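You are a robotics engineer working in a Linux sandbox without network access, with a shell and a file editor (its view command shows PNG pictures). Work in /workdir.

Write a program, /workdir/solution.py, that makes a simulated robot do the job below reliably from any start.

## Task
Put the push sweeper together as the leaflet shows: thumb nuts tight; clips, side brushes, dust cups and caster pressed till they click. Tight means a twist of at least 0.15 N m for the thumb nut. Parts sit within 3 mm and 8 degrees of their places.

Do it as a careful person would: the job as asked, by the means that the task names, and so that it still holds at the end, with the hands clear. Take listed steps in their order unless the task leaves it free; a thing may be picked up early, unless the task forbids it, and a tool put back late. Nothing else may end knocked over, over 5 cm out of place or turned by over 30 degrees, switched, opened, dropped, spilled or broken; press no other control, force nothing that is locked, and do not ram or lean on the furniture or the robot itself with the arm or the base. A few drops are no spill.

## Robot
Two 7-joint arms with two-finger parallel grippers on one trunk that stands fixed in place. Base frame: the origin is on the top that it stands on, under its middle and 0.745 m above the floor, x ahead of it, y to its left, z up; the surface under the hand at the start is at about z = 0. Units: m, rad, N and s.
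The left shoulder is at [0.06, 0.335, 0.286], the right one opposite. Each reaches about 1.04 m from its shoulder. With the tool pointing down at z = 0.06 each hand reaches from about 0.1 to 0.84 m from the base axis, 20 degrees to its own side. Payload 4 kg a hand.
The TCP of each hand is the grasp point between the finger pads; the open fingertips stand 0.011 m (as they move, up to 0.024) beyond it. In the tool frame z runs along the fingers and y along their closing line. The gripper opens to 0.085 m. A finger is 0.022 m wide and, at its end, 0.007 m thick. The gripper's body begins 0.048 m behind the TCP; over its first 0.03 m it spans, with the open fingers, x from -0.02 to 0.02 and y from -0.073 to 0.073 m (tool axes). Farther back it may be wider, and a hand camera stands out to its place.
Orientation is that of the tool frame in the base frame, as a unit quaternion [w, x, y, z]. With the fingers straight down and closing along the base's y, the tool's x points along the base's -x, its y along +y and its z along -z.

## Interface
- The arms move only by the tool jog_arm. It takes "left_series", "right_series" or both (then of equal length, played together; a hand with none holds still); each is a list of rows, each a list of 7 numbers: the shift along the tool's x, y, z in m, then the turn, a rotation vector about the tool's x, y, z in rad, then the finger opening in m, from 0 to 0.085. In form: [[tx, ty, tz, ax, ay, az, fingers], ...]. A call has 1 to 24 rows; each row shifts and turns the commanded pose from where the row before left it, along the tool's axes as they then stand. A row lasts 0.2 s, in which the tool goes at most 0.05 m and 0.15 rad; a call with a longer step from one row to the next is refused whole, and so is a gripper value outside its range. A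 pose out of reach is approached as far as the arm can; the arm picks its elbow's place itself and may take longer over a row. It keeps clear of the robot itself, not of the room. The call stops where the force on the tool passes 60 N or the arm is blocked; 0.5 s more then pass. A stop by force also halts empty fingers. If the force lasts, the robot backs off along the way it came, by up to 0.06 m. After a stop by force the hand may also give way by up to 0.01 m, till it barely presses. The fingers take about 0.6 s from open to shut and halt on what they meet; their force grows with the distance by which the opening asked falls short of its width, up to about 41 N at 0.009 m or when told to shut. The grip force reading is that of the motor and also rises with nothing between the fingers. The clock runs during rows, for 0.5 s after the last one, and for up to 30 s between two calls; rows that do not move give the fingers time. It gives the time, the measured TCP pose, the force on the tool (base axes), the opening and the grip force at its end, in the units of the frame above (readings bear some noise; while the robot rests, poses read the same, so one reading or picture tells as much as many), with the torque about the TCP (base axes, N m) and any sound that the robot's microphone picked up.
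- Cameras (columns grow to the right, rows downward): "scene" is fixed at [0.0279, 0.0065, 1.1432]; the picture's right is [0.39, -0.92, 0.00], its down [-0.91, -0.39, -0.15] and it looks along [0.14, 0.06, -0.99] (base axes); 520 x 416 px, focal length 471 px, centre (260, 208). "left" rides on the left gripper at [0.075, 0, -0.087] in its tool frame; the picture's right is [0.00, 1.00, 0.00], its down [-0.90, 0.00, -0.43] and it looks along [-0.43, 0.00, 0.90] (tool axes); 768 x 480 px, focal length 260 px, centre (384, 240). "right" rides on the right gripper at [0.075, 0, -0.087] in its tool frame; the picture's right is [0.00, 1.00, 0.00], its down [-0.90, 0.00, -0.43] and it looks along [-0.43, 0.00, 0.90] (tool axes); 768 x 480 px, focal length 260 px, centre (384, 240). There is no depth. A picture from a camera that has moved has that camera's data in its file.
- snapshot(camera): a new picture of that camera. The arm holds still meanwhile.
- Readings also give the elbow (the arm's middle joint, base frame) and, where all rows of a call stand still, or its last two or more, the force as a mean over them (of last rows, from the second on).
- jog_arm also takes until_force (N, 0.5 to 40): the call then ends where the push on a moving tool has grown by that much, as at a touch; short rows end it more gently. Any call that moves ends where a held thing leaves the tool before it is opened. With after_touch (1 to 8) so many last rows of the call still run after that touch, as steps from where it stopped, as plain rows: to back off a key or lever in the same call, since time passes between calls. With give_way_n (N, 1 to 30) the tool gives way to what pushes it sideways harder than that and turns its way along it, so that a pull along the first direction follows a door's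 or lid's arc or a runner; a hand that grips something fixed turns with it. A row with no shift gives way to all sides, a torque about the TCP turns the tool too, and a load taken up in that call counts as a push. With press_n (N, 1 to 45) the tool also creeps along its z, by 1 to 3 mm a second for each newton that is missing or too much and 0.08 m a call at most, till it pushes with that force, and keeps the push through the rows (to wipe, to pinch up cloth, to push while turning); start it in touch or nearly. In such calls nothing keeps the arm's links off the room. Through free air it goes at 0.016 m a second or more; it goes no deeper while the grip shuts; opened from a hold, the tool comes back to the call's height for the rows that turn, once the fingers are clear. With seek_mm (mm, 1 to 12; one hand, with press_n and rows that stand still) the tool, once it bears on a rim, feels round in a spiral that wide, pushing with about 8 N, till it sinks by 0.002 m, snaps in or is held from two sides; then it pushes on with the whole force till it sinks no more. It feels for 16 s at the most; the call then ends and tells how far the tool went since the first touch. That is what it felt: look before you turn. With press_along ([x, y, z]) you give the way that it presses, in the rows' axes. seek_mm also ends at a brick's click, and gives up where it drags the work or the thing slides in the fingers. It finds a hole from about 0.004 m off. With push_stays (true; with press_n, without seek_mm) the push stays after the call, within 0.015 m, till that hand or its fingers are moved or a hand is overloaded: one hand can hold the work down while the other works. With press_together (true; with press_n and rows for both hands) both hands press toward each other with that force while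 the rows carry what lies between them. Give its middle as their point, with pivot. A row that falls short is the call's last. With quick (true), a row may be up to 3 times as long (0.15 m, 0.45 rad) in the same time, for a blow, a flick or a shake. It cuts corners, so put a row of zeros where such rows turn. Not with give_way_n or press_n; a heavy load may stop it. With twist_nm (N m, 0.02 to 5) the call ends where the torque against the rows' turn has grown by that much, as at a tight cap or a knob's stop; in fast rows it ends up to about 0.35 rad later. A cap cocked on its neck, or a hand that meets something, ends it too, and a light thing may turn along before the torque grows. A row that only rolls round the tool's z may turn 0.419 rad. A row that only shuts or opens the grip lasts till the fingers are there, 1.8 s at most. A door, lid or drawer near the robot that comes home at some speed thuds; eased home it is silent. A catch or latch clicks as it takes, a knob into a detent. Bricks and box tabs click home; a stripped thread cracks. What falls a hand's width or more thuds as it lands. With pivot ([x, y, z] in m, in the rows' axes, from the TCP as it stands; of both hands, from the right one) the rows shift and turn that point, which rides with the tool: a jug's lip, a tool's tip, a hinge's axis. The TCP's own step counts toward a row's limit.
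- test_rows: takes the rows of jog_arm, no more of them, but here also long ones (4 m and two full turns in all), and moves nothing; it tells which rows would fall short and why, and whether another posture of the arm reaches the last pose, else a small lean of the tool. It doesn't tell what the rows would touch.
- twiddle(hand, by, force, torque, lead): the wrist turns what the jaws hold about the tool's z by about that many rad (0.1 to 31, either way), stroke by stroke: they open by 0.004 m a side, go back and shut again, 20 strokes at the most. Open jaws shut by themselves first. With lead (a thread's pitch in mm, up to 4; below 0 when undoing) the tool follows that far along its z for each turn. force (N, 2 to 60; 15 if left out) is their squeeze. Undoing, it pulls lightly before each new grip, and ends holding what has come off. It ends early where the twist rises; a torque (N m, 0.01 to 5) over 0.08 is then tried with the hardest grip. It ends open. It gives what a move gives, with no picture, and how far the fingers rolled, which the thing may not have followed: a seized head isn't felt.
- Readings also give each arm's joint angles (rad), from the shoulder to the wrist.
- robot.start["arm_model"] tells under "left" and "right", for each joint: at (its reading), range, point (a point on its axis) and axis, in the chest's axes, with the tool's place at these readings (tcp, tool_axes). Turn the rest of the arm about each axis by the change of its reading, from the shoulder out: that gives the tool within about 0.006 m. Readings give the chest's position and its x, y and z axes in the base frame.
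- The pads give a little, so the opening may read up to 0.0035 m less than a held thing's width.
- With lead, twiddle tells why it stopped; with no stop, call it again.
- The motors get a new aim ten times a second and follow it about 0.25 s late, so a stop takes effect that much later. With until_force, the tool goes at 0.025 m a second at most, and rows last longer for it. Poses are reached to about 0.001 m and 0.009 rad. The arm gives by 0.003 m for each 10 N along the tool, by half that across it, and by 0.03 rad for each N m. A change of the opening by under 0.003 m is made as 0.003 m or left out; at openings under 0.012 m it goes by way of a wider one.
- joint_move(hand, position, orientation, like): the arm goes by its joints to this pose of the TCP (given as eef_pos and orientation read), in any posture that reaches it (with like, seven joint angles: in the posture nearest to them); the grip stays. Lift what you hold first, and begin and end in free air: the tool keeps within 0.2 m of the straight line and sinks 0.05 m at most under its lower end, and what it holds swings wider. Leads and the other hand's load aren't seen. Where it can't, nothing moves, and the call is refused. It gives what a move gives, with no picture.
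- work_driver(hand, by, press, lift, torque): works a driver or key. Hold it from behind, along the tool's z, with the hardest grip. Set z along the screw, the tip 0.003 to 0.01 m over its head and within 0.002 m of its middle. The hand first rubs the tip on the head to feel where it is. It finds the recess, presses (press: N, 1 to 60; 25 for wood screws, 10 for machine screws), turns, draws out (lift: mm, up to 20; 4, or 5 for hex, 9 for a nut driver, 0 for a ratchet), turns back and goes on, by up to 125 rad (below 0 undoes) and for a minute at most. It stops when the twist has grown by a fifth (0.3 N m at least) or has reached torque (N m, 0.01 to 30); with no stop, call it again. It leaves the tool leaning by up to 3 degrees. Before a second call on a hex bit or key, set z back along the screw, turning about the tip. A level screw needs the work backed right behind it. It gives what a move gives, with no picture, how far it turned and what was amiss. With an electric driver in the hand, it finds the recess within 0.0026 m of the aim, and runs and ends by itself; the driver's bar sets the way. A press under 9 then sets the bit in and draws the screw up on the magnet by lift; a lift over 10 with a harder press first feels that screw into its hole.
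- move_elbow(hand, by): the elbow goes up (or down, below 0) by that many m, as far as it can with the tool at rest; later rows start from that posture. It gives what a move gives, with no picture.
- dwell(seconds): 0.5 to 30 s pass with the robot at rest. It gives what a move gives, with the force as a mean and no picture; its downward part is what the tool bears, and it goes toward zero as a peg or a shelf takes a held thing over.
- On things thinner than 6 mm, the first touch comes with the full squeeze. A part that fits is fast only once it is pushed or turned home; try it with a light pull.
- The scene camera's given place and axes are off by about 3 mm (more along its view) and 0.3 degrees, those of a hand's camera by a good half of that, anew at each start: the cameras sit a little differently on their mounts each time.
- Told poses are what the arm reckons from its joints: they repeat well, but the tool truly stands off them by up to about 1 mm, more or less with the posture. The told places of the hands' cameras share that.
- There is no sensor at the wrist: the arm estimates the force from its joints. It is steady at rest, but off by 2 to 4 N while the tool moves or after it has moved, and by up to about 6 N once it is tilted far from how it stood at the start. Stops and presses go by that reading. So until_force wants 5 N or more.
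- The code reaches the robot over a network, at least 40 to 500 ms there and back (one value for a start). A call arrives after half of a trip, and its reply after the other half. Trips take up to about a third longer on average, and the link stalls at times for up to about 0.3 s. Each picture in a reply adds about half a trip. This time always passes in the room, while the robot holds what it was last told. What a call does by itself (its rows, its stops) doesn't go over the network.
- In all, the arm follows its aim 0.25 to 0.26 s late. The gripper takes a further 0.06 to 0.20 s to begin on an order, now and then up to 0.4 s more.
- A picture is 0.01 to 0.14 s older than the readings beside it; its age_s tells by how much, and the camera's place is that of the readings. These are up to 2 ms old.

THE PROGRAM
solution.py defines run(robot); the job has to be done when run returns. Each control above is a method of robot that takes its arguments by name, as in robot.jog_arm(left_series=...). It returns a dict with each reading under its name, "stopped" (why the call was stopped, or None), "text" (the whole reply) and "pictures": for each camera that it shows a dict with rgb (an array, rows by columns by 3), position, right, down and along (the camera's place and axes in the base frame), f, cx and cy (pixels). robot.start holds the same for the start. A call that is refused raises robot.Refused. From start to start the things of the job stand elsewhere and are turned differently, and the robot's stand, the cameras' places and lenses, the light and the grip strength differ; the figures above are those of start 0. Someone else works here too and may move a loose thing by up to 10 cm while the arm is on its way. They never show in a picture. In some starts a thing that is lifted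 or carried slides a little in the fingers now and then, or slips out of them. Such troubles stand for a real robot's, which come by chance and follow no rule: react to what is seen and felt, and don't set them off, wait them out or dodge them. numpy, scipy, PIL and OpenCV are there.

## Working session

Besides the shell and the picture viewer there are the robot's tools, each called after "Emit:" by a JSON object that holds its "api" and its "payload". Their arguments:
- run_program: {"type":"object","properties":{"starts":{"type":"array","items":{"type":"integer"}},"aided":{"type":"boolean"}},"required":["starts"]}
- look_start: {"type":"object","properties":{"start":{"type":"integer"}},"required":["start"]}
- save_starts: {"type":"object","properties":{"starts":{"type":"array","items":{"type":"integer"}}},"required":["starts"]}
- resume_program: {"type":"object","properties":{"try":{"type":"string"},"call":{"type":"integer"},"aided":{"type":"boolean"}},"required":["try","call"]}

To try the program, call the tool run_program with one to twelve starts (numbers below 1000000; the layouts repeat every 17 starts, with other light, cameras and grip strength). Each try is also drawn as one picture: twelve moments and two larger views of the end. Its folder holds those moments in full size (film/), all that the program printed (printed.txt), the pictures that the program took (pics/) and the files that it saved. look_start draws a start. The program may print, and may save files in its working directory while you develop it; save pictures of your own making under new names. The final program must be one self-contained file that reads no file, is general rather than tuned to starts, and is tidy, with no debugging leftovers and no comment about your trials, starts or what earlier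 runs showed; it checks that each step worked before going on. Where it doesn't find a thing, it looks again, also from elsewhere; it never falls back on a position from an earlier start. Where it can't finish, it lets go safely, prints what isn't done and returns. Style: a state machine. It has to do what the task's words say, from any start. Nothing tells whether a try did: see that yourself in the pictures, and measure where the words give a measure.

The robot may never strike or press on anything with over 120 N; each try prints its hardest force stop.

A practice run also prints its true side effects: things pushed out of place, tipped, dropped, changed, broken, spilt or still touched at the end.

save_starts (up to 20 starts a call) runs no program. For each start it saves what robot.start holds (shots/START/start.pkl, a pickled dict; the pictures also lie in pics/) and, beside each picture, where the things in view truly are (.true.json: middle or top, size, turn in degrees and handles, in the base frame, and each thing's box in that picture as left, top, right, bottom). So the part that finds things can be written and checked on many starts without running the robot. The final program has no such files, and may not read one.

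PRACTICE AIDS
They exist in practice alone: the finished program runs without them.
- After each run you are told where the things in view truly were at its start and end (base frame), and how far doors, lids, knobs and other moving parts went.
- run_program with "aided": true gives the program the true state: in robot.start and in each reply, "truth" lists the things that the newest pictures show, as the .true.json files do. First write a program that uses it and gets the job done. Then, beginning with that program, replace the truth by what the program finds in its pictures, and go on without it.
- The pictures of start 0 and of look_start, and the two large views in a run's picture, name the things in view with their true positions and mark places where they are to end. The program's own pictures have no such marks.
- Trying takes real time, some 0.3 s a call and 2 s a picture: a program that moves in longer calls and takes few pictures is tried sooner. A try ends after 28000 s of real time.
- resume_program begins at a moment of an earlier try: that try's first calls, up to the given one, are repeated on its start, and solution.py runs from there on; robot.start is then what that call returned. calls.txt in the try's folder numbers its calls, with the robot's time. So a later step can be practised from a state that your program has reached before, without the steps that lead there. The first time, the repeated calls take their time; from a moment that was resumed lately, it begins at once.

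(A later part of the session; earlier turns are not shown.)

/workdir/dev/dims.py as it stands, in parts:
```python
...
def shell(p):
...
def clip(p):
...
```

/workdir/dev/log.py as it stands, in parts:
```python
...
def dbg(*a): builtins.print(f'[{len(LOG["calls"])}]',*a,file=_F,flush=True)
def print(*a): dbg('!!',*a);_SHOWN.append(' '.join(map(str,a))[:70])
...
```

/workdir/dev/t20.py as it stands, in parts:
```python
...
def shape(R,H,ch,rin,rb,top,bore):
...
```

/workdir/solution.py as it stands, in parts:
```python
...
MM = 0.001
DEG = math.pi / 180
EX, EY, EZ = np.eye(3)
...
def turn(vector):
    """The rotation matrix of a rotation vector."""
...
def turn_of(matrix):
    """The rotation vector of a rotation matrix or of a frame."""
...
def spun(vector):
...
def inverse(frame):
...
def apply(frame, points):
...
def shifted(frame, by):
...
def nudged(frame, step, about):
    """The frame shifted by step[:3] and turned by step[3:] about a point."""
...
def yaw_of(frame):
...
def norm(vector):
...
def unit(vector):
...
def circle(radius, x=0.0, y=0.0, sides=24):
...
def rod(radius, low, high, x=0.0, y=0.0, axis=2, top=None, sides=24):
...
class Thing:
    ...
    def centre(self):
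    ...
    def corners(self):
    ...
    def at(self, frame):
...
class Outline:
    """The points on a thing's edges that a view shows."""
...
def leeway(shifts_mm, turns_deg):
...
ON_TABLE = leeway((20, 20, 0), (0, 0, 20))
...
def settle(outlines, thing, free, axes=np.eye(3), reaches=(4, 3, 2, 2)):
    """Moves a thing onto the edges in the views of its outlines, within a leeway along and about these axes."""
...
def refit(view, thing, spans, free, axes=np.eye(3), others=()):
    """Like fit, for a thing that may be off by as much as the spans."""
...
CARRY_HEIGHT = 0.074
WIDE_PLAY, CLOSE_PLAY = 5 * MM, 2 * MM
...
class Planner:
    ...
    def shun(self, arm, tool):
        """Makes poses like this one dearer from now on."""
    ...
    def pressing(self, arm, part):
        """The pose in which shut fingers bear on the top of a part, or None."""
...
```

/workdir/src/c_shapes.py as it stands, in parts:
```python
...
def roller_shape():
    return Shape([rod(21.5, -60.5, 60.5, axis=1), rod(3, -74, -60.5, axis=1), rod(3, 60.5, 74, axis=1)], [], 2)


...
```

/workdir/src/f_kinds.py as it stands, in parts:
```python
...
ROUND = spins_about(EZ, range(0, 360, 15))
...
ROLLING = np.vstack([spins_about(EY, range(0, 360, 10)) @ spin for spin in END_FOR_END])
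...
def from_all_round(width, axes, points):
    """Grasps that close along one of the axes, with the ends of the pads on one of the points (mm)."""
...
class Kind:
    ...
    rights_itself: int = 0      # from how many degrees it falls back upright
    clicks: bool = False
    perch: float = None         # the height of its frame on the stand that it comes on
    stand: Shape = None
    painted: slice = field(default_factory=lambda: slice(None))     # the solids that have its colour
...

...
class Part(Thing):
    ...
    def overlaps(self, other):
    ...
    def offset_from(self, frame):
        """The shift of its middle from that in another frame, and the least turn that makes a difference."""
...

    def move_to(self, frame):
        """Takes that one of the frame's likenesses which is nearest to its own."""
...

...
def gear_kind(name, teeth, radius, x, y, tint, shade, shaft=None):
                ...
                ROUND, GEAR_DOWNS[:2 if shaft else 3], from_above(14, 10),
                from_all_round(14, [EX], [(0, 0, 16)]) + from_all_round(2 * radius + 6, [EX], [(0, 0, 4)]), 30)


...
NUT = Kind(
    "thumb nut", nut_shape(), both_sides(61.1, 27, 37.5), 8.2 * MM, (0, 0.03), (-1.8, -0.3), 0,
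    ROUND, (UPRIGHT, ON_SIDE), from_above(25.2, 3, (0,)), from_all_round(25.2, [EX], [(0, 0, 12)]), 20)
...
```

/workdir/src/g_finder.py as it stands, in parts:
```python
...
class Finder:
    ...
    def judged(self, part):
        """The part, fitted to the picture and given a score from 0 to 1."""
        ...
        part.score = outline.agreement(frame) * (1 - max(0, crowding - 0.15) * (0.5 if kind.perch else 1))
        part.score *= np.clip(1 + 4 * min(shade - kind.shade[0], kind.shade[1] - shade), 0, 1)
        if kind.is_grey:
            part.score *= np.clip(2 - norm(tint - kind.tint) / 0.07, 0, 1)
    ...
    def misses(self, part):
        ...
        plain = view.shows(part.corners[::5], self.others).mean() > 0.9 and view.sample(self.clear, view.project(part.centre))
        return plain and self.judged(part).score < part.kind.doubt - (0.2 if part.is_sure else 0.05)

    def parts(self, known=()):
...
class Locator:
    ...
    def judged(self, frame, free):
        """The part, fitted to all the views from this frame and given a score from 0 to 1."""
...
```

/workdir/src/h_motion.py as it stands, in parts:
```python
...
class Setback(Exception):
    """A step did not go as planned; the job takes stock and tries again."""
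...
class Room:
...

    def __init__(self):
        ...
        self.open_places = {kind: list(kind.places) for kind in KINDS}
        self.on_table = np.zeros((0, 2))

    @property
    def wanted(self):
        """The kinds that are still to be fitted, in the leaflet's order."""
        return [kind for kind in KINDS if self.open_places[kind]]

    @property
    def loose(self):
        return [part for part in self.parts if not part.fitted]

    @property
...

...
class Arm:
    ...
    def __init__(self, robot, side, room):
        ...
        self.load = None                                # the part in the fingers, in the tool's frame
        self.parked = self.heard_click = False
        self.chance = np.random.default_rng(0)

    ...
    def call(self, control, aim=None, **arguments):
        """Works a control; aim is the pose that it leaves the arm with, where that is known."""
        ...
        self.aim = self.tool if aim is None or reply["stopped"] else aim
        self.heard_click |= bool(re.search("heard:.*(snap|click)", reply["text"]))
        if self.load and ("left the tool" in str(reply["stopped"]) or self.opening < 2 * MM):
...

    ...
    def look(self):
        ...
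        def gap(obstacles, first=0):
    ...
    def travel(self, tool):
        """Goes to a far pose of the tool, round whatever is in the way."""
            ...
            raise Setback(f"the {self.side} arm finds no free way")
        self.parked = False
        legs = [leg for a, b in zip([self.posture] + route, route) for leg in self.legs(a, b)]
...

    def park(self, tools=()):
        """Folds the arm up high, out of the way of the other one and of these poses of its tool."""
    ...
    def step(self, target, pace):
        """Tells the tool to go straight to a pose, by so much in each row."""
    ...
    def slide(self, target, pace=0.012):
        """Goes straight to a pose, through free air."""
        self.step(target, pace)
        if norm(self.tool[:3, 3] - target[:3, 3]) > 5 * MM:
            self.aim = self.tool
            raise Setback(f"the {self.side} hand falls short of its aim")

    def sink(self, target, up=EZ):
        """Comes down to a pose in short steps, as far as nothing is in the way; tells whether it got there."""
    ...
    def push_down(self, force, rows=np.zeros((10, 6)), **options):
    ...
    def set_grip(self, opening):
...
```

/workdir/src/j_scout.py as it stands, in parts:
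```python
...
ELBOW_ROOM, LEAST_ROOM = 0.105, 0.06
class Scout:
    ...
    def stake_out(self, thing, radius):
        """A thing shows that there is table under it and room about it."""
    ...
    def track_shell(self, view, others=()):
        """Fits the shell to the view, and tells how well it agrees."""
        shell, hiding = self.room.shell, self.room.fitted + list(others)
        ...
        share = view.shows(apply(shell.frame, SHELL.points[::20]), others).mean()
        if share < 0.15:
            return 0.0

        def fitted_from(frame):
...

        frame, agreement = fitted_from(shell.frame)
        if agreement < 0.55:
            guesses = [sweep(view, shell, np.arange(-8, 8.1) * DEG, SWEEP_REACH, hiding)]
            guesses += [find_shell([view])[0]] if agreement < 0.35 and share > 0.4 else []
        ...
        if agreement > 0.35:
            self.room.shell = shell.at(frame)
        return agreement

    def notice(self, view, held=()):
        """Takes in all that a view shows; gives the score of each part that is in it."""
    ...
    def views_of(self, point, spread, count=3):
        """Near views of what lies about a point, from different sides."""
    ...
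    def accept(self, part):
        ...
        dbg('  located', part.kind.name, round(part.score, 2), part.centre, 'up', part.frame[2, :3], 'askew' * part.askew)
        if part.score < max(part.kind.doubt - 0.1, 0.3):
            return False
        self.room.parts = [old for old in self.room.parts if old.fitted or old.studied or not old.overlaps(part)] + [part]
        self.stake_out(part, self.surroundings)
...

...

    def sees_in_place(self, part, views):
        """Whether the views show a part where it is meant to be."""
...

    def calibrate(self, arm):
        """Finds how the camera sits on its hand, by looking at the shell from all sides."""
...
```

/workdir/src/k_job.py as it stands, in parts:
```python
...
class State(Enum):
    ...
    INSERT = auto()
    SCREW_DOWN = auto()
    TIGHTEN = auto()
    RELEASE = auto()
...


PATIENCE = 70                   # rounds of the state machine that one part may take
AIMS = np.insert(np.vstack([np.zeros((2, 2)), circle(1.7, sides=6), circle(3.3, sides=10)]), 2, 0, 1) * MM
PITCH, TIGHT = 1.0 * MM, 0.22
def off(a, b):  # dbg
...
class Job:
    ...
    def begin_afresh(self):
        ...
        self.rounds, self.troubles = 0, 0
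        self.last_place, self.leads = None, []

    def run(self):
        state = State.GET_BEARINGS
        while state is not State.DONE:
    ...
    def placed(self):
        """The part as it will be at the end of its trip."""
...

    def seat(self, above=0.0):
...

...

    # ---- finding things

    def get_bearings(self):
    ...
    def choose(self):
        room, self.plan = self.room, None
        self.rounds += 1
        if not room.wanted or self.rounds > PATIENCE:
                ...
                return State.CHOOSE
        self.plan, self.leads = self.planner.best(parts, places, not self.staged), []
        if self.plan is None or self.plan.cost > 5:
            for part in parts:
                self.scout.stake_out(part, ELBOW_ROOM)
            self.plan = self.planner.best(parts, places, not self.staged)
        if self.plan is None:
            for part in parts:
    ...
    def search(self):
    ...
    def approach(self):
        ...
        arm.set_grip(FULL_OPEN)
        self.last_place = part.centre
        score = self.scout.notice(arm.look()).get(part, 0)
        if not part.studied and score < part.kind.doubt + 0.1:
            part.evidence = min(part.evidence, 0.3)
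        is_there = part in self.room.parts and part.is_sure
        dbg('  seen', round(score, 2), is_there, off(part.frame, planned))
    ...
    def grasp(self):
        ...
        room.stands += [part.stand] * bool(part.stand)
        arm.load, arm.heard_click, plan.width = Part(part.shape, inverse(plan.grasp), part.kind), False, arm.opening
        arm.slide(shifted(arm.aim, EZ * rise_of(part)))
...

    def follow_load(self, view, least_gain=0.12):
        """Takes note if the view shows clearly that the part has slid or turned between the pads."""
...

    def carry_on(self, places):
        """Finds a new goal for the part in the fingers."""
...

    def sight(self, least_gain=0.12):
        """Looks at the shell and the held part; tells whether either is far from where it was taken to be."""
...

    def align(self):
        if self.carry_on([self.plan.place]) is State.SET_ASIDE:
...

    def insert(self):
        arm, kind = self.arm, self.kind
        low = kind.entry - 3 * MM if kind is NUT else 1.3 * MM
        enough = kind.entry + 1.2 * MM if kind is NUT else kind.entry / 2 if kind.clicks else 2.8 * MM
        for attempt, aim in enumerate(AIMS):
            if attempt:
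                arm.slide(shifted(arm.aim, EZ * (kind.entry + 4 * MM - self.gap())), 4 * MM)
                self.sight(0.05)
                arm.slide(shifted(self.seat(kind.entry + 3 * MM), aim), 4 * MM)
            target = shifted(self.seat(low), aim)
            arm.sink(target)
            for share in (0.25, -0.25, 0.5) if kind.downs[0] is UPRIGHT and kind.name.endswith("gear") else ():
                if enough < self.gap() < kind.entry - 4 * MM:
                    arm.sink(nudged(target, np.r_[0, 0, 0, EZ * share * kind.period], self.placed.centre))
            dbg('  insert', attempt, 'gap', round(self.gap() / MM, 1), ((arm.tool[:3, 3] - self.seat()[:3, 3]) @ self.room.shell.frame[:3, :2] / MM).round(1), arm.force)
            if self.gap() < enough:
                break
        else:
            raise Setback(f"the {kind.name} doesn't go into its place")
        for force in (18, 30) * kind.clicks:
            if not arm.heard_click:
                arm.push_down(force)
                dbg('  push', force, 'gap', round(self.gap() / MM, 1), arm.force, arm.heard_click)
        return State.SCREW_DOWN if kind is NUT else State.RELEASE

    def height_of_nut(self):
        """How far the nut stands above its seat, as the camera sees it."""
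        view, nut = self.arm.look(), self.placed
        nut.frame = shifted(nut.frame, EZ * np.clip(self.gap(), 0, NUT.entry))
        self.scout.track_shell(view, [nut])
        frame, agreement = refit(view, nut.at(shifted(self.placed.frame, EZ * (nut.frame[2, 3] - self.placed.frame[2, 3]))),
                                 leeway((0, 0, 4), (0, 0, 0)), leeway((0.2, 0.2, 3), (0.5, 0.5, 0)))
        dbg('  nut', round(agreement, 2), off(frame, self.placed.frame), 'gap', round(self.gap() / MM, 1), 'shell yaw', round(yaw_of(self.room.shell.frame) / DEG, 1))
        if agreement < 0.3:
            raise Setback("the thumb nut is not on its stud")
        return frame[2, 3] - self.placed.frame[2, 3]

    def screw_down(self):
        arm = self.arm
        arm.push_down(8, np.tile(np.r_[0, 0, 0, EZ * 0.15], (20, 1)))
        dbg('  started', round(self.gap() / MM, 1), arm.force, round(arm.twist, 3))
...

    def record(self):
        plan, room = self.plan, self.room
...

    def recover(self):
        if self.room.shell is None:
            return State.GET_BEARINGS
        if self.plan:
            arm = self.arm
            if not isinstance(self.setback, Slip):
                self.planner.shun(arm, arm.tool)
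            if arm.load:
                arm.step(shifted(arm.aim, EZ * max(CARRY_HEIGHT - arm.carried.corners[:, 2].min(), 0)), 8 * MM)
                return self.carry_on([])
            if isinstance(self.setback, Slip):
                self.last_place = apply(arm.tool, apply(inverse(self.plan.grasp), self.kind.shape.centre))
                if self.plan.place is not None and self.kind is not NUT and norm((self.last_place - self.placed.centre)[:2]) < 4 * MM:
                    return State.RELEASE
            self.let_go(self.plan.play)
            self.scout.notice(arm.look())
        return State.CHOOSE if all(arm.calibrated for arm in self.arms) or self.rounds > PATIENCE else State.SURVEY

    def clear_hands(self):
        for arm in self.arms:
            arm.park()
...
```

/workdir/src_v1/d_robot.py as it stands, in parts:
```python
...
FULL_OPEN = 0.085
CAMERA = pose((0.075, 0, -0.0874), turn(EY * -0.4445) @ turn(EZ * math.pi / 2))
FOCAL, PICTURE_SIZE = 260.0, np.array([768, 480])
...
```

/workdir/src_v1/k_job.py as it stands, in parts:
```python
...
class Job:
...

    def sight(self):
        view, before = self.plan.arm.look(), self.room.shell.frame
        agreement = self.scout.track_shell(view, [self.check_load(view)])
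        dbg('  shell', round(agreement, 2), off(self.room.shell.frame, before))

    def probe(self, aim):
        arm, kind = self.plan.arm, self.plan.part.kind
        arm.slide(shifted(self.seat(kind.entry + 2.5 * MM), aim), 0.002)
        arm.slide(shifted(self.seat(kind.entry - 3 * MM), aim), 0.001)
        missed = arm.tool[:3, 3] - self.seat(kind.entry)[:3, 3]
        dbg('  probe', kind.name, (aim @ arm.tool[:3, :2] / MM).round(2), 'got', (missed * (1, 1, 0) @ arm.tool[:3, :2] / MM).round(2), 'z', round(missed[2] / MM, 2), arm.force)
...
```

View /workdir/v/a.png

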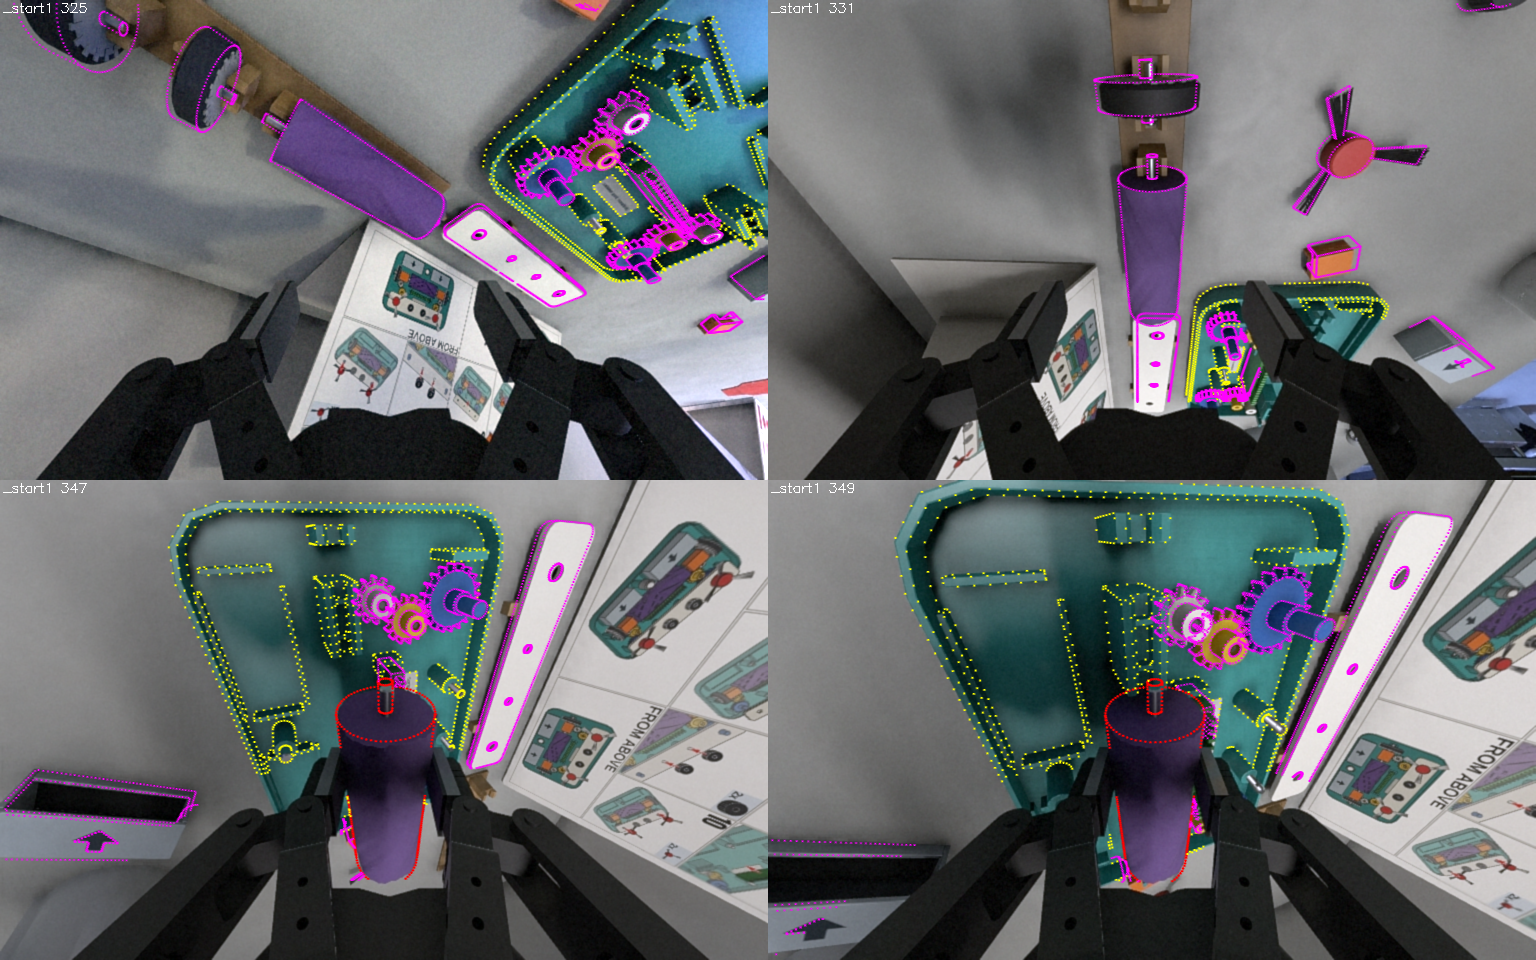

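```bash
cd /workdir && python - <<'E'
def edit(p,*pairs):
    s=open(p).read()
    for a,b in pairs:
        assert s.count(a)==1,(p,a,s.count(a));s=s.replace(a,b)
    open(p,'w').write(s)
open('dev/ed.py','w').write('''def edit(p,*pairs):
    p='/workdir/src/'+p;s=open(p).read()
    for a,b in pairs:
        assert s.count(a)==1,(p,a,s.count(a));s=s.replace(a,b)
    open(p,'w').write(s)
def between(p,a,b,new):
    p='/workdir/src/'+p;s=open(p).read();assert s.count(a)==1,(a,s.count(a));i=s.index(a);j=s.index(b,i) if b else len(s)
    open(p,'w').write(s[:i]+new+s[j:])
''')
E
cd dev && python - <<'E'
from ed import *
edit('c_shapes.py',("rod(21.5, -60.5, 60.5, axis=1)","rod(21.8, -60.5, 60.5, axis=1)"))
edit('d_robot.py',("turn(EY * -0.4445)","turn(EY * -0.445)"))
edit('g_finder.py',
("""        part.score *= np.clip(1 + 4 * min(shade - kind.shade[0], kind.shade[1] - shade), 0, 1)
""","""        shadow = min(np.median(self.shade[window][ring]), 0)
        part.score *= np.clip(1 + 4 * min(shade - shadow - kind.shade[0], kind.shade[1] - shade), 0, 1)
"""),
("""        return plain and self.judged(part).score < part.kind.doubt - (0.2 if part.is_sure else 0.05)
""","""        if plain and part.is_sure:
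            return refit(view, part, leeway((4, 4, 0), (0, 0, 4)), ON_TABLE, others=self.others)[1] < 0.27
        return plain and self.judged(part).score < part.kind.doubt - 0.05
"""))
edit('f_kinds.py',
("""    clicks: bool = False
""","""    clicks: bool = False
    meshes: bool = False        # its teeth may come to stand on those of its neighbour
"""),
("from_all_round(2 * radius + 6, [EX], [(0, 0, 4)]), 30)","from_all_round(2 * radius + 6, [EX], [(0, 0, 4)]),\n                30, meshes=True)"),
("""    def move_to(self, frame):""","""    def height_over(self, place):
        \"\"\"How far it stands above a place, or None if it is aside or aslant.\"\"\"
        shift, twist = self.centre - apply(place, self.shape.centre), self.offset_from(place)[1]
        axis = 1 if self.kind.spins is ROLLING else 2
        lean = math.acos(min(abs(self.frame[:3, axis] @ place[:3, axis]), 1))
        return shift[2] if norm(shift[:2]) < 2.7 * MM and lean < 7 * DEG and twist < 12 * DEG else None

    def move_to(self, frame):"""),
("""    @property
    def is_grey(self):""","""    @property
    def headroom(self):
        \"\"\"How far above its place it may stand, to count as seated or be driven home from there.\"\"\"
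        return self.entry + 2 * MM if self.period == 0 and not self.clicks else 6.5 * MM if self.clicks else 2.7 * MM

    @property
    def is_grey(self):"""))
edit('h_motion.py',
("""        self.on_table = np.zeros((0, 2))
""","""        self.on_table = np.zeros((0, 2))
        self.heard_click = False
"""),
("self.parked = self.heard_click = False","self.parked = False"),
("self.heard_click |= ","self.room.heard_click |= "),
("""        self.step(target, pace)
        if norm(self.tool[:3, 3] - target[:3, 3]) > 5 * MM:
""","""        self.step(target, pace)
        if self.tool[2, 3] < target[2, 3] - 2 * MM:         # after a push, the arm's own aim lies deeper than the tool
            self.aim = self.tool
            self.step(target, pace)
        if norm(self.tool[:3, 3] - target[:3, 3]) > 5 * MM:
"""))
edit('j_scout.py',
('''"""Fits the shell to the view, and tells how well it agrees."""''','''"""Fits the shell to the view; False if the view should show it there and doesn't."""'''),
("""        if share < 0.15:
            return 0.0
""","""        if share < 0.05:
            return True
"""),
("        if agreement < 0.55:\n","        if agreement < 0.55 and share > 0.15:\n"),
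("""            self.room.shell = shell.at(frame)
        return agreement
""","""            self.room.shell = shell.at(frame)
        dbg('  shell', round(share, 2), round(agreement, 2), off(frame, shell.frame)) if agreement < 0.55 or norm(frame - shell.frame)[:3].max() > 0.02 else 0
        return agreement > 0.35 or share < 0.15
"""),
("""        if part.score < max(part.kind.doubt - 0.1, 0.3):
            return False
""","""        if part.score < max(part.kind.doubt - 0.1, 0.3) or any(
                old.kind is part.kind and old.overlaps(part) for old in self.room.fitted):
            return False
        part.evidence = 0.5
"""))
between('j_scout.py','    def sees_in_place(','    def calibrate(','''    def at_place(self, part, views):
        """The part as the views show it at or straight above the place where it is meant to be, or None."""
        kind, hiding = part.kind, self.room.fitted + [self.room.shell]
        half = min(kind.entry, 10 * MM) / 2
        raised = part.at(shifted(part.frame, EZ * (half - MM)))
        outlines = [Outline(view, raised, hiding) for view in views]
        spans = np.r_[0, 0, half + MM, 0, 0, min(kind.period / 2, 0.3) * (kind.spins is ROUND)]
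        frames = [settle(outlines, part.at(start), leeway((0.5, 0.5, 3), (2, 2, 5)), reaches=(3, 2, 2))
                  for start in [part.frame] + [outline.search(raised, spans) for outline in outlines]]
        agreements = [np.mean([outline.agreement(frame) for outline in outlines]) for frame in frames]
        best = np.argmax(np.add(agreements, 0.03 * (np.arange(len(frames)) == 0)))
        found = replace(part, frame=frames[best], score=agreements[best], evidence=0.5, studied=True)
        dbg('  placed', kind.name, len(views), np.round(agreements, 2), off(found.frame, part.frame))
        return found if found.score > 0.4 and found.height_over(part.frame) is not None else None

''')
edit('k_job.py',
("""    SCREW_DOWN = auto()
""","""    START_THREAD = auto()
    SCREW_DOWN = auto()
"""),
("AIMS = np.insert(np.vstack([np.zeros((2, 2)), circle(1.7, sides=6), circle(3.3, sides=10)]), 2, 0, 1) * MM",
 "AIMS = np.array([(0, 0), (0, 0), (1.2, 0), (-1.2, 0), (0, 1.2), (0, -1.2), (2.4, 0), (-2.4, 0),\n                 (1.4, 1.8), (-1.4, -1.8), (1.4, -1.8), (-1.4, 1.8)]) * MM        # along and across the pads"),
("""        self.last_place, self.leads = None, []
""","""        self.last_place, self.leads = None, []
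        self.is_placed = self.is_tight = self.room.heard_click = False
        self.rejections = 0                             # of the way in which the part sits, since it was last taken
"""),
("""        room, self.plan = self.room, None
""","""        room, self.plan, self.is_placed = self.room, None, False
"""),
("""        self.plan, self.leads = self.planner.best(parts, places, not self.staged), []
        if self.plan is None or self.plan.cost > 5:
            for part in parts:
                self.scout.stake_out(part, ELBOW_ROOM)
            self.plan = self.planner.best(parts, places, not self.staged)
""","""        may_stage = not self.staged
        for part, place in itertools.product(parts, places):
            if self.sits(part, place):
                parts, places, may_stage = [part], [place], False
        self.plan, self.leads = self.planner.best(parts, places, may_stage), []
        if self.plan is None or self.plan.cost > 5:
            for part in parts:
                self.scout.stake_out(part, ELBOW_ROOM)
            self.plan = self.planner.best(parts, places, may_stage)
"""),
("""    # ---- finding things
""","""    def sits(self, part, place):
        height = part and part.height_over(self.room.shell.frame @ place)
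        return height is not None and height < part.kind.headroom

    # ---- finding things
"""),
("""        self.last_place = part.centre
        score = self""","""        self.last_place = part.centre
        if self.plan.place is not None and self.sits(part, self.plan.place) and self.rejections < 2:
            self.room.parts.remove(part)
            return State.RELEASE
        score = self"""),
("arm.load, arm.heard_click, plan.width = Part(part.shape, inverse(plan.grasp), part.kind), False, arm.opening",
 "arm.load, plan.width = Part(part.shape, inverse(plan.grasp), part.kind), arm.opening\n        room.heard_click, self.rejections = False, 0"),
)
between('k_job.py','    def follow_load(','    def carry_on(','''    def follow_load(self, view):
        """Takes note if the view shows clearly that the part has slid or turned between the pads."""
        arm, tool = self.arm, view.told @ inverse(CAMERA)
        load, axes = arm.load.at(tool @ arm.load.frame), arm.level_axes
        outline = Outline(view, load)
        stayed = outline.agreement(settle([outline], load, leeway((0.4, 0.4, 0.7), (0.5, 1, 1)), axes, (3, 2, 2)))
        choices = [refit(view, load, leeway((along, 0, down), (0, 14, 0)),
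                         leeway((along + 0.3, 0.4, down + 0.3), (0.5, 8, 1)), axes) for along, down in ((0, 8), (5, 0))]
        choices = [(agreement - 0.06 * order, frame) for order, (frame, agreement) in enumerate(choices)
                   if load.at(frame).centre[2] < load.centre[2] + MM]
        agreement, frame = max(choices, key=lambda choice: choice[0], default=(0, load.frame))
        shift, twist = load.offset_from(frame)
        has_slid = agreement > max(stayed + 0.18, 0.5) and (shift > 1.2 * MM or twist > 3 * DEG)
        dbg('  load', round(stayed, 2), round(agreement, 2), ((load.at(frame).centre - load.centre) @ axes / MM).round(1), round(twist / DEG, 1), round(arm.opening / MM, 1), 'SLID' * int(has_slid))
        if has_slid:
            arm.load.frame = inverse(tool) @ frame
            self.plan.grasp = inverse(arm.load.frame)
        return has_slid

''')
edit('h_motion.py',("""    @property
    def carried(self):""","""    @property
    def level_axes(self):
        \"\"\"Along the pads, across them and upward.\"\"\"
        across = self.tool[:3, 1]
        up = unit(EZ - across * across[2])
        return np.c_[np.cross(across, up), across, up]

    @property
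    def carried(self):"""))
between('k_job.py','    def sight(','    def align(','''    def sight(self):
        """Looks at the shell and the held part; tells whether either is far from where it was taken to be."""
        view, before = self.arm.look(), self.seat()
        self.follow_load(view)
        if not self.scout.track_shell(view, [self.arm.carried]):
            raise Setback("the shell doesn't show where it should be")
        dbg('  seat', off(self.seat(), before))
        return norm(self.seat()[:3, 3] - before[:3, 3]) > 0.012 or norm(turn_of(self.seat() @ inverse(before))) > 5 * DEG

''')
between('k_job.py','    def insert(','    def record(','''    def insert(self):
        arm, kind = self.arm, self.kind
        low = kind.entry - 3 * MM if kind is NUT else 0.5 * MM
        for attempt, aim in enumerate(AIMS @ arm.level_axes.T[:2]):
            if attempt:
                arm.slide(shifted(arm.aim, EZ * (kind.entry + 4 * MM - self.gap())), 4 * MM)
                self.sight()
                arm.slide(shifted(self.seat(kind.entry + 3 * MM), aim), 4 * MM)
            enough = min(2.2 * MM + attempt * 0.5 * MM + kind.clicks * kind.entry, kind.entry / 2)
            enough = kind.entry + 1.2 * MM if kind is NUT else enough
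            target = shifted(self.seat(low), aim)
            arm.sink(target)
            for share in (0.25, -0.25, 0.5) * kind.meshes:
                if enough < self.gap() < kind.entry - 4 * MM:
                    arm.sink(nudged(target, np.r_[0, 0, 0, EZ * share * kind.period], self.placed.centre))
            dbg('  insert', attempt, 'gap', round(self.gap() / MM, 1), ((arm.tool[:3, 3] - self.seat()[:3, 3]) @ self.room.shell.frame[:3, :2] / MM).round(1), arm.force)
            if self.gap() < enough:
                break
        else:
            raise Setback(f"the {kind.name} doesn't go into its place")
        self.is_placed = True
        for force in (18, 30) * kind.clicks:
            if not self.room.heard_click:
                arm.push_down(force)
                dbg('  push', force, 'gap', round(self.gap() / MM, 1), arm.force, self.room.heard_click)
        return State.START_THREAD if kind is NUT else State.RELEASE

    def start_thread(self):
        arm = self.arm
        arm.push_down(8, np.tile(np.r_[0, 0, 0, EZ * 0.15], (20, 1)))
        dbg('  started', round(self.gap() / MM, 1), arm.force, round(arm.twist, 3))
        return State.RELEASE

    def height_of_nut(self):
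        """How far the nut between the open fingers stands above its seat, as the camera sees it."""
        view = self.arm.look()
        self.scout.track_shell(view, [self.placed])
        nut = self.scout.at_place(self.placed, [view])
        dbg('  gap', round(self.gap() / MM, 1), 'shell yaw', round(yaw_of(self.room.shell.frame) / DEG, 1))
        if nut is None:
            raise Setback("the thumb nut is not on its stud")
        return nut.height_over(self.placed.frame)

    def screw_down(self):
        arm = self.arm
        arm.other.park([self.seat(0.05)])
        arm.travel(self.seat(0.05))
        arm.grip = self.plan.width + 2 * WIDE_PLAY
        arm.slide(self.seat(NUT.entry + 4 * MM))
        for _ in range(8):
            arm.slide(self.seat(self.height_of_nut()))
            reply = arm.call("twiddle", hand=arm.side, by=8, force=15, torque=0.06, lead=PITCH / MM)
            arm.grip = arm.opening
            dbg('  twiddle', [l for l in reply['text'].split('\\n') if not l.startswith(('left', 'right', 'chest', 'time'))], off(arm.tool, self.seat()), round(arm.twist, 3), arm.force)
            if "rose" in str(reply["stopped"]) and self.height_of_nut() < 1.5 * MM:
                return State.TIGHTEN
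        raise Setback("the thumb nut doesn't run down its thread")

    def tighten(self):
        arm = self.arm
        arm.slide(self.seat())
        slack = arm.twist
        arm.set_grip(0)
        arm.step(shifted(arm.aim, -EZ * 3.5 * MM), 2 * MM)
        dbg('  gripped', round(slack, 3), round(arm.twist, 3), arm.force)
        for _ in range(60):
            arm.step(arm.aim @ spun(EZ * 0.03), MM)
            dbg('  twist', round(arm.twist - slack, 3), off(arm.tool, self.seat()), arm.force, 'crack' in arm.reading['text'])
            if arm.twist - slack > TIGHT + 0.05:
                break
        arm.step(shifted(arm.aim, EZ * 3 * MM), 2 * MM)
        held = arm.twist
        arm.set_grip(self.plan.width + 2 * CLOSE_PLAY)
        dbg('  let go', round(held, 3), round(arm.twist, 3))
        self.is_tight = True
        self.height_of_nut()
        return State.RELEASE

    def release(self):
        self.is_placed = True
        self.let_go(CLOSE_PLAY)
        return State.CHECK

    def check(self):
        scout, kind, view = self.scout, self.kind, self.arm.look()
        scout.track_shell(view, [self.placed])
        self.last_place, found = self.placed.centre, scout.at_place(self.placed, [view])
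        if self.is_tight or kind.clicks and self.room.heard_click:
            return State.RECORD
        if not self.sits(found, self.plan.place):
            views = scout.views_of(self.placed.centre, 0.7 * self.placed.shape.radius)
            found = scout.at_place(self.placed, views)
        if not self.sits(found, self.plan.place):
            return self.reject(found, f"the {kind.name} doesn't sit in its place")
        return State.SCREW_DOWN if kind is NUT else State.PRESS if kind.clicks else State.RECORD

    def reject(self, part, reason):
        """The part counts as loose again, and is looked for if it wasn't seen."""
        print(reason)
        self.room.parts += [part] * bool(part)
        self.rejections, self.troubles, self.rounds = self.rejections + 1, self.troubles + 1, self.rounds + 2
        return State.CHOOSE

    def press(self):
        arm, tool = self.arm, self.planner.pressing(self.arm, self.placed)
        if tool is not None:
            arm.other.park([tool])
            arm.travel(shifted(tool, EZ * 0.04))
            arm.set_grip(0)
            arm.slide(shifted(tool, EZ * 0.01))
            arm.sink(tool)
            for force in (25, 35, 45):
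                if not self.room.heard_click:
                    arm.push_down(force)
                    dbg('  press', force, off(arm.tool, tool), arm.force, self.room.heard_click)
            arm.slide(shifted(tool, EZ * 0.04))
            arm.set_grip(FULL_OPEN)
        if self.room.heard_click:
            return State.RECORD
        return self.reject(replace(self.placed, evidence=0.25), f"the {self.kind.name} doesn't click")

''')
between('k_job.py','    def recover(','    def clear_hands(','''    def recover(self):
        if self.room.shell is None:
            return State.GET_BEARINGS
        if self.plan:
            arm = self.arm
            if isinstance(self.setback, Slip):
                self.last_place = apply(arm.tool, apply(inverse(self.plan.grasp), self.kind.shape.centre))
                self.is_placed |= self.plan.place is not None and norm((self.last_place - self.placed.centre)[:2]) < 4 * MM
            else:
                self.planner.shun(arm, arm.tool)
            if self.is_placed or self.kind.clicks and arm.load and self.room.heard_click:
                return State.RELEASE
            if arm.load:
                arm.step(shifted(arm.aim, EZ * max(CARRY_HEIGHT - arm.carried.corners[:, 2].min(), 0)), 8 * MM)
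                return self.carry_on([])
            self.let_go(self.plan.play)
            self.scout.notice(arm.look())
        return State.CHOOSE if all(arm.calibrated for arm in self.arms) or self.rounds > PATIENCE else State.SURVEY

''')
E
cd /workdir && python dev/build.py log.py && python -c "
import ast;ast.parse(open('solution.py').read())" && (python -m pyflakes solution.py 2>/dev/null | head)
```

```text
(no output)
```

Emit:
{"api": "run_program", "payload": {"starts": [0,2,3,5]}}

```text
start 0: the program ran to its end; ended at 2049 s after 1028 calls; force stops 0; side effects: none; picture: runs/015_start0/film.png
truly, at the start (base frame, m): sweeper shell middle [0.304, 0.04, 0.023], turned -90.0 degrees; small gear middle [0.125, 0.071, 0.01], turned -119.0 degrees; middle gear middle [0.416, 0.458, 0.01], turned -157.0 degrees; large gear middle [0.341, 0.417, 0.019], turned -75.0 degrees; sweeper wheel middle [0.453, -0.277, 0.033], turned -88.0 degrees; small gear middle [0.233, -0.191, 0.01], turned -22.0 degrees; middle gear middle [0.286, -0.309, 0.01], turned 62.0 degrees; large gear middle [0.146, -0.079, 0.019], turned 55.0 degrees; sweeper wheel middle [0.454, -0.33, 0.033], turned -88.0 degrees; brush roller middle [0.45, -0.171, 0.033], turned -88.0 degrees; lint comb middle [0.196, 0.271, 0.019], turned -149.0 degrees; gear cover middle [0.452, 0.047, 0.013], turned -96.0 degrees; axle clip middle [0.156, 0.366, 0.008], turned 148.0 degrees; dust cup middle [0.454, 0.384, 0.017], turned -166.0 degrees; thumb nut middle [0.21, 0.35, 0.008], turned 87.0 degrees; side brush middle [0.22, 0.547, 0.009], turned 124.0 degrees
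truly, at the end (base frame, m): sweeper shell middle [0.311, 0.047, 0.023], turned -93.0 degrees; small gear middle [0.313, -0.043, 0.021], turned 64.0 degrees; middle gear middle [0.343, 0.122, 0.021], turned -97.0 degrees; sweeper wheel middle [0.286, -0.063, 0.031], turned 87.0 degrees; small gear middle [0.321, 0.137, 0.021], turned 169.0 degrees; middle gear middle [0.336, -0.03, 0.021], turned 93.0 degrees; large gear middle [0.368, -0.042, 0.03], turned -37.0 degrees; sweeper wheel middle [0.297, 0.16, 0.031], turned 87.0 degrees; brush roller middle [0.292, 0.048, 0.031], turned -93.0 degrees; lint comb middle [0.326, 0.046, 0.023], turned 87.0 degrees; gear cover middle [0.373, 0.045, 0.035], turned -93.0 degrees; axle clip middle [0.288, -0.036, 0.037], turned -93.0 degrees; dust cup middle [0.239, -0.014, 0.021], turned -93.0 degrees; thumb nut middle [0.371, 0.017, 0.045], turned 168.0 degrees; side brush middle [0.381, 0.138, 0.047], turned -34.0 degrees; axle clip middle [0.296, 0.133, 0.037], turned -93.0 degrees
2 msgs: GRASP: the cover has slipped out | the sweeper is put together cpu 169

start 2: the program ran to its end; ended at 1747 s after 789 calls; force stops 0; side effects: sw nut1 is still touched; sw cover is still touched; picture: runs/015_start2/film.png
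truly, at the start (base frame, m): sweeper shell middle [0.304, 0.146, 0.023], turned -90.0 degrees; small gear middle [0.223, 0.365, 0.01], turned 45.0 degrees; middle gear middle [0.091, 0.426, 0.01], turned 21.0 degrees; large gear middle [0.385, 0.355, 0.019], turned -36.0 degrees; sweeper wheel middle [0.451, -0.195, 0.033], turned -90.0 degrees; small gear middle [0.526, -0.184, 0.01], turned -30.0 degrees; middle gear middle [0.28, -0.225, 0.01], turned -85.0 degrees; sweeper wheel middle [0.449, -0.248, 0.033], turned -90.0 degrees; brush roller middle [0.451, -0.089, 0.033], turned -90.0 degrees; lint comb middle [0.071, 0.509, 0.019], turned -5.0 degrees; gear cover middle [0.45, 0.143, 0.013], turned -89.0 degrees; axle clip middle [0.449, 0.351, 0.008], turned 79.0 degrees; dust cup middle [0.288, 0.543, 0.017], turned 169.0 degrees; thumb nut middle [0.514, 0.413, 0.008], turned 85.0 degrees; side brush middle [0.481, 0.572, 0.009], turned -2.0 degrees; axle clip middle [0.145, 0.208, 0.008], turned 73.0 degrees
truly, at the end (base frame, m): sweeper shell middle [0.268, -0.193, 0.04], turned 75.0 degrees; small gear middle [0.286, -0.105, 0.03], turned 78.0 degrees; middle gear middle [0.26, -0.112, 0.03], turned 153.0 degrees; large gear middle [0.186, -0.26, 0.049], turned -80.0 degrees; sweeper wheel middle [0.315, -0.09, 0.04], turned 75.0 degrees; small gear middle [0.239, -0.278, 0.045], turned 7.0 degrees; middle gear middle [0.221, -0.259, 0.042], turned -101.0 degrees; large gear middle [0.231, -0.093, 0.035], turned -135.0 degrees; sweeper wheel middle [0.257, -0.304, 0.059], turned 75.0 degrees; brush roller middle [0.286, -0.196, 0.049], turned 75.0 degrees; lint comb middle [0.254, -0.189, 0.038], turned 75.0 degrees; gear cover middle [0.209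, -0.177, 0.047], turned 75.0 degrees; axle clip middle [0.307, -0.115, 0.049], turned 75.0 degrees; dust cup middle [0.288, 0.543, 0.017], turned 169.0 degrees; thumb nut middle [0.201, -0.201, 0.06], turned 143.0 degrees; side brush middle [0.481, 0.572, 0.009], turned -2.0 degrees
38 msgs: SCREW_DOWN: the thumb nut is not on its stud | the thumb nut doesn't sit in its place | SET_ASIDE: the left hand falls short of its aim | not done: thumb nut (1), side brush (2), caster (1), dust cup (2) cpu 208

start 3: the program ran to its end; ended at 934 s after 522 calls; force stops 0; side effects: none; picture: runs/015_start3/film.png
truly, at the start (base frame, m): sweeper shell middle [0.296, -0.054, 0.023], turned -92.0 degrees; small gear middle [0.343, 0.298, 0.01], turned -5.0 degrees; middle gear middle [0.315, 0.178, 0.01], turned 144.0 degrees; large gear middle [0.237, 0.14, 0.019], turned 124.0 degrees; sweeper wheel middle [0.451, -0.395, 0.033], turned -90.0 degrees; middle gear middle [0.121, -0.214, 0.01], turned -117.0 degrees; large gear middle [0.098, -0.141, 0.019], turned -124.0 degrees; sweeper wheel middle [0.449, -0.448, 0.033], turned -90.0 degrees; brush roller middle [0.451, -0.289, 0.033], turned -90.0 degrees; lint comb middle [0.477, 0.343, 0.019], turned 35.0 degrees; gear cover middle [0.45, -0.05, 0.013], turned -90.0 degrees; axle clip middle [0.176, 0.349, 0.008], turned -164.0 degrees; dust cup middle [0.19, 0.265, 0.017], turned 83.0 degrees; thumb nut middle [0.139, 0.052, 0.008], turned 110.0 degrees; side brush middle [0.421, 0.156, 0.009], turned -91.0 degrees; axle clip middle [0.573, -0.45, 0.008], turned 85.0 degrees
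truly, at the end (base frame, m): sweeper shell middle [0.297, -0.054, 0.023], turned -92.0 degrees; small gear middle [0.306, 0.036, 0.021], turned 178.0 degrees; middle gear middle [0.327, 0.021, 0.021], turned 130.0 degrees; large gear middle [0.361, 0.03, 0.03], turned 121.0 degrees; sweeper wheel middle [0.282, 0.059, 0.031], turned 88.0 degrees; small gear middle [0.299, -0.145, 0.021], turned -67.0 degrees; middle gear middle [0.322, -0.131, 0.021], turned -124.0 degrees; large gear middle [0.354, -0.143, 0.03], turned -63.0 degrees; sweeper wheel middle [0.273, -0.166, 0.031], turned -92.0 degrees; brush roller middle [0.277, -0.054, 0.031], turned 88.0 degrees; lint comb middle [0.312, -0.055, 0.023], turned 88.0 degrees; gear cover middle [0.358, -0.057, 0.035], turned 88.0 degrees; axle clip middle [0.275, -0.138, 0.037], turned 88.0 degrees; dust cup middle [0.19, 0.265, 0.017], turned 83.0 degrees; thumb nut middle [0.188, 0.1, 0.008], turned 112.0 degrees; side brush middle [0.421, 0.156, 0.009], turned -91.0 degrees
24 msgs: GRASP: the thumb nut is no longer where it was | SEARCH: there is no room to take a look | not done: thumb nut (2), side brush (2), caster (1), dust cup (2) cpu 128

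start 5: the program ran to its end; ended at 2261 s after 1111 calls; force stops 0; side effects: none; picture: runs/015_start5/film.png
truly, at the start (base frame, m): sweeper shell middle [0.294, 0.05, 0.023], turned -90.0 degrees; small gear middle [0.072, 0.445, 0.01], turned 163.0 degrees; middle gear middle [0.164, 0.297, 0.01], turned 131.0 degrees; large gear middle [0.321, 0.386, 0.019], turned 4.0 degrees; sweeper wheel middle [0.44, -0.284, 0.033], turned -95.0 degrees; small gear middle [0.36, -0.2, 0.01], turned 45.0 degrees; middle gear middle [0.308, -0.298, 0.01], turned 107.0 degrees; large gear middle [0.587, -0.277, 0.019], turned -93.0 degrees; sweeper wheel middle [0.435, -0.336, 0.033], turned -95.0 degrees; brush roller middle [0.449, -0.178, 0.033], turned -95.0 degrees; lint comb middle [0.371, 0.514, 0.019], turned -56.0 degrees; gear cover middle [0.448, 0.078, 0.013], turned -91.0 degrees; axle clip middle [0.206, 0.433, 0.008], turned 110.0 degrees; thumb nut middle [0.223, 0.567, 0.008], turned 28.0 degrees; side brush middle [0.251, 0.278, 0.009], turned 101.0 degrees; dust cup middle [0.082, -0.168, 0.017], turned 76.0 degrees
truly, at the end (base frame, m): sweeper shell middle [0.271, 0.036, 0.023], turned -97.0 degrees; small gear middle [0.288, 0.124, 0.021], turned -51.0 degrees; middle gear middle [0.308, 0.108, 0.021], turned 110.0 degrees; large gear middle [0.342, 0.115, 0.03], turned -67.0 degrees; sweeper wheel middle [0.266, 0.15, 0.031], turned -97.0 degrees; small gear middle [0.266, -0.054, 0.021], turned -148.0 degrees; middle gear middle [0.29, -0.043, 0.021], turned 164.0 degrees; sweeper wheel middle [0.239, -0.073, 0.031], turned -97.0 degrees; brush roller middle [0.252, 0.039, 0.031], turned -97.0 degrees;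 lint comb middle [0.287, 0.034, 0.023], turned -97.0 degrees; gear cover middle [0.332, 0.028, 0.035], turned -97.0 degrees; axle clip middle [0.242, -0.046, 0.037], turned -97.0 degrees; dust cup middle [0.21, 0.108, 0.021], turned -97.0 degrees; thumb nut middle [0.335, 0.055, 0.045], turned 60.0 degrees; side brush middle [0.316, -0.064, 0.047], turned 143.0 degrees; axle clip middle [0.262, 0.122, 0.037], turned -97.0 degrees
7 msgs: the dust cup doesn't click | ALIGN: the right hand falls short of its aim | GRASP: the dust cup is no longer where it was | the sweeper is put together cpu 235
```

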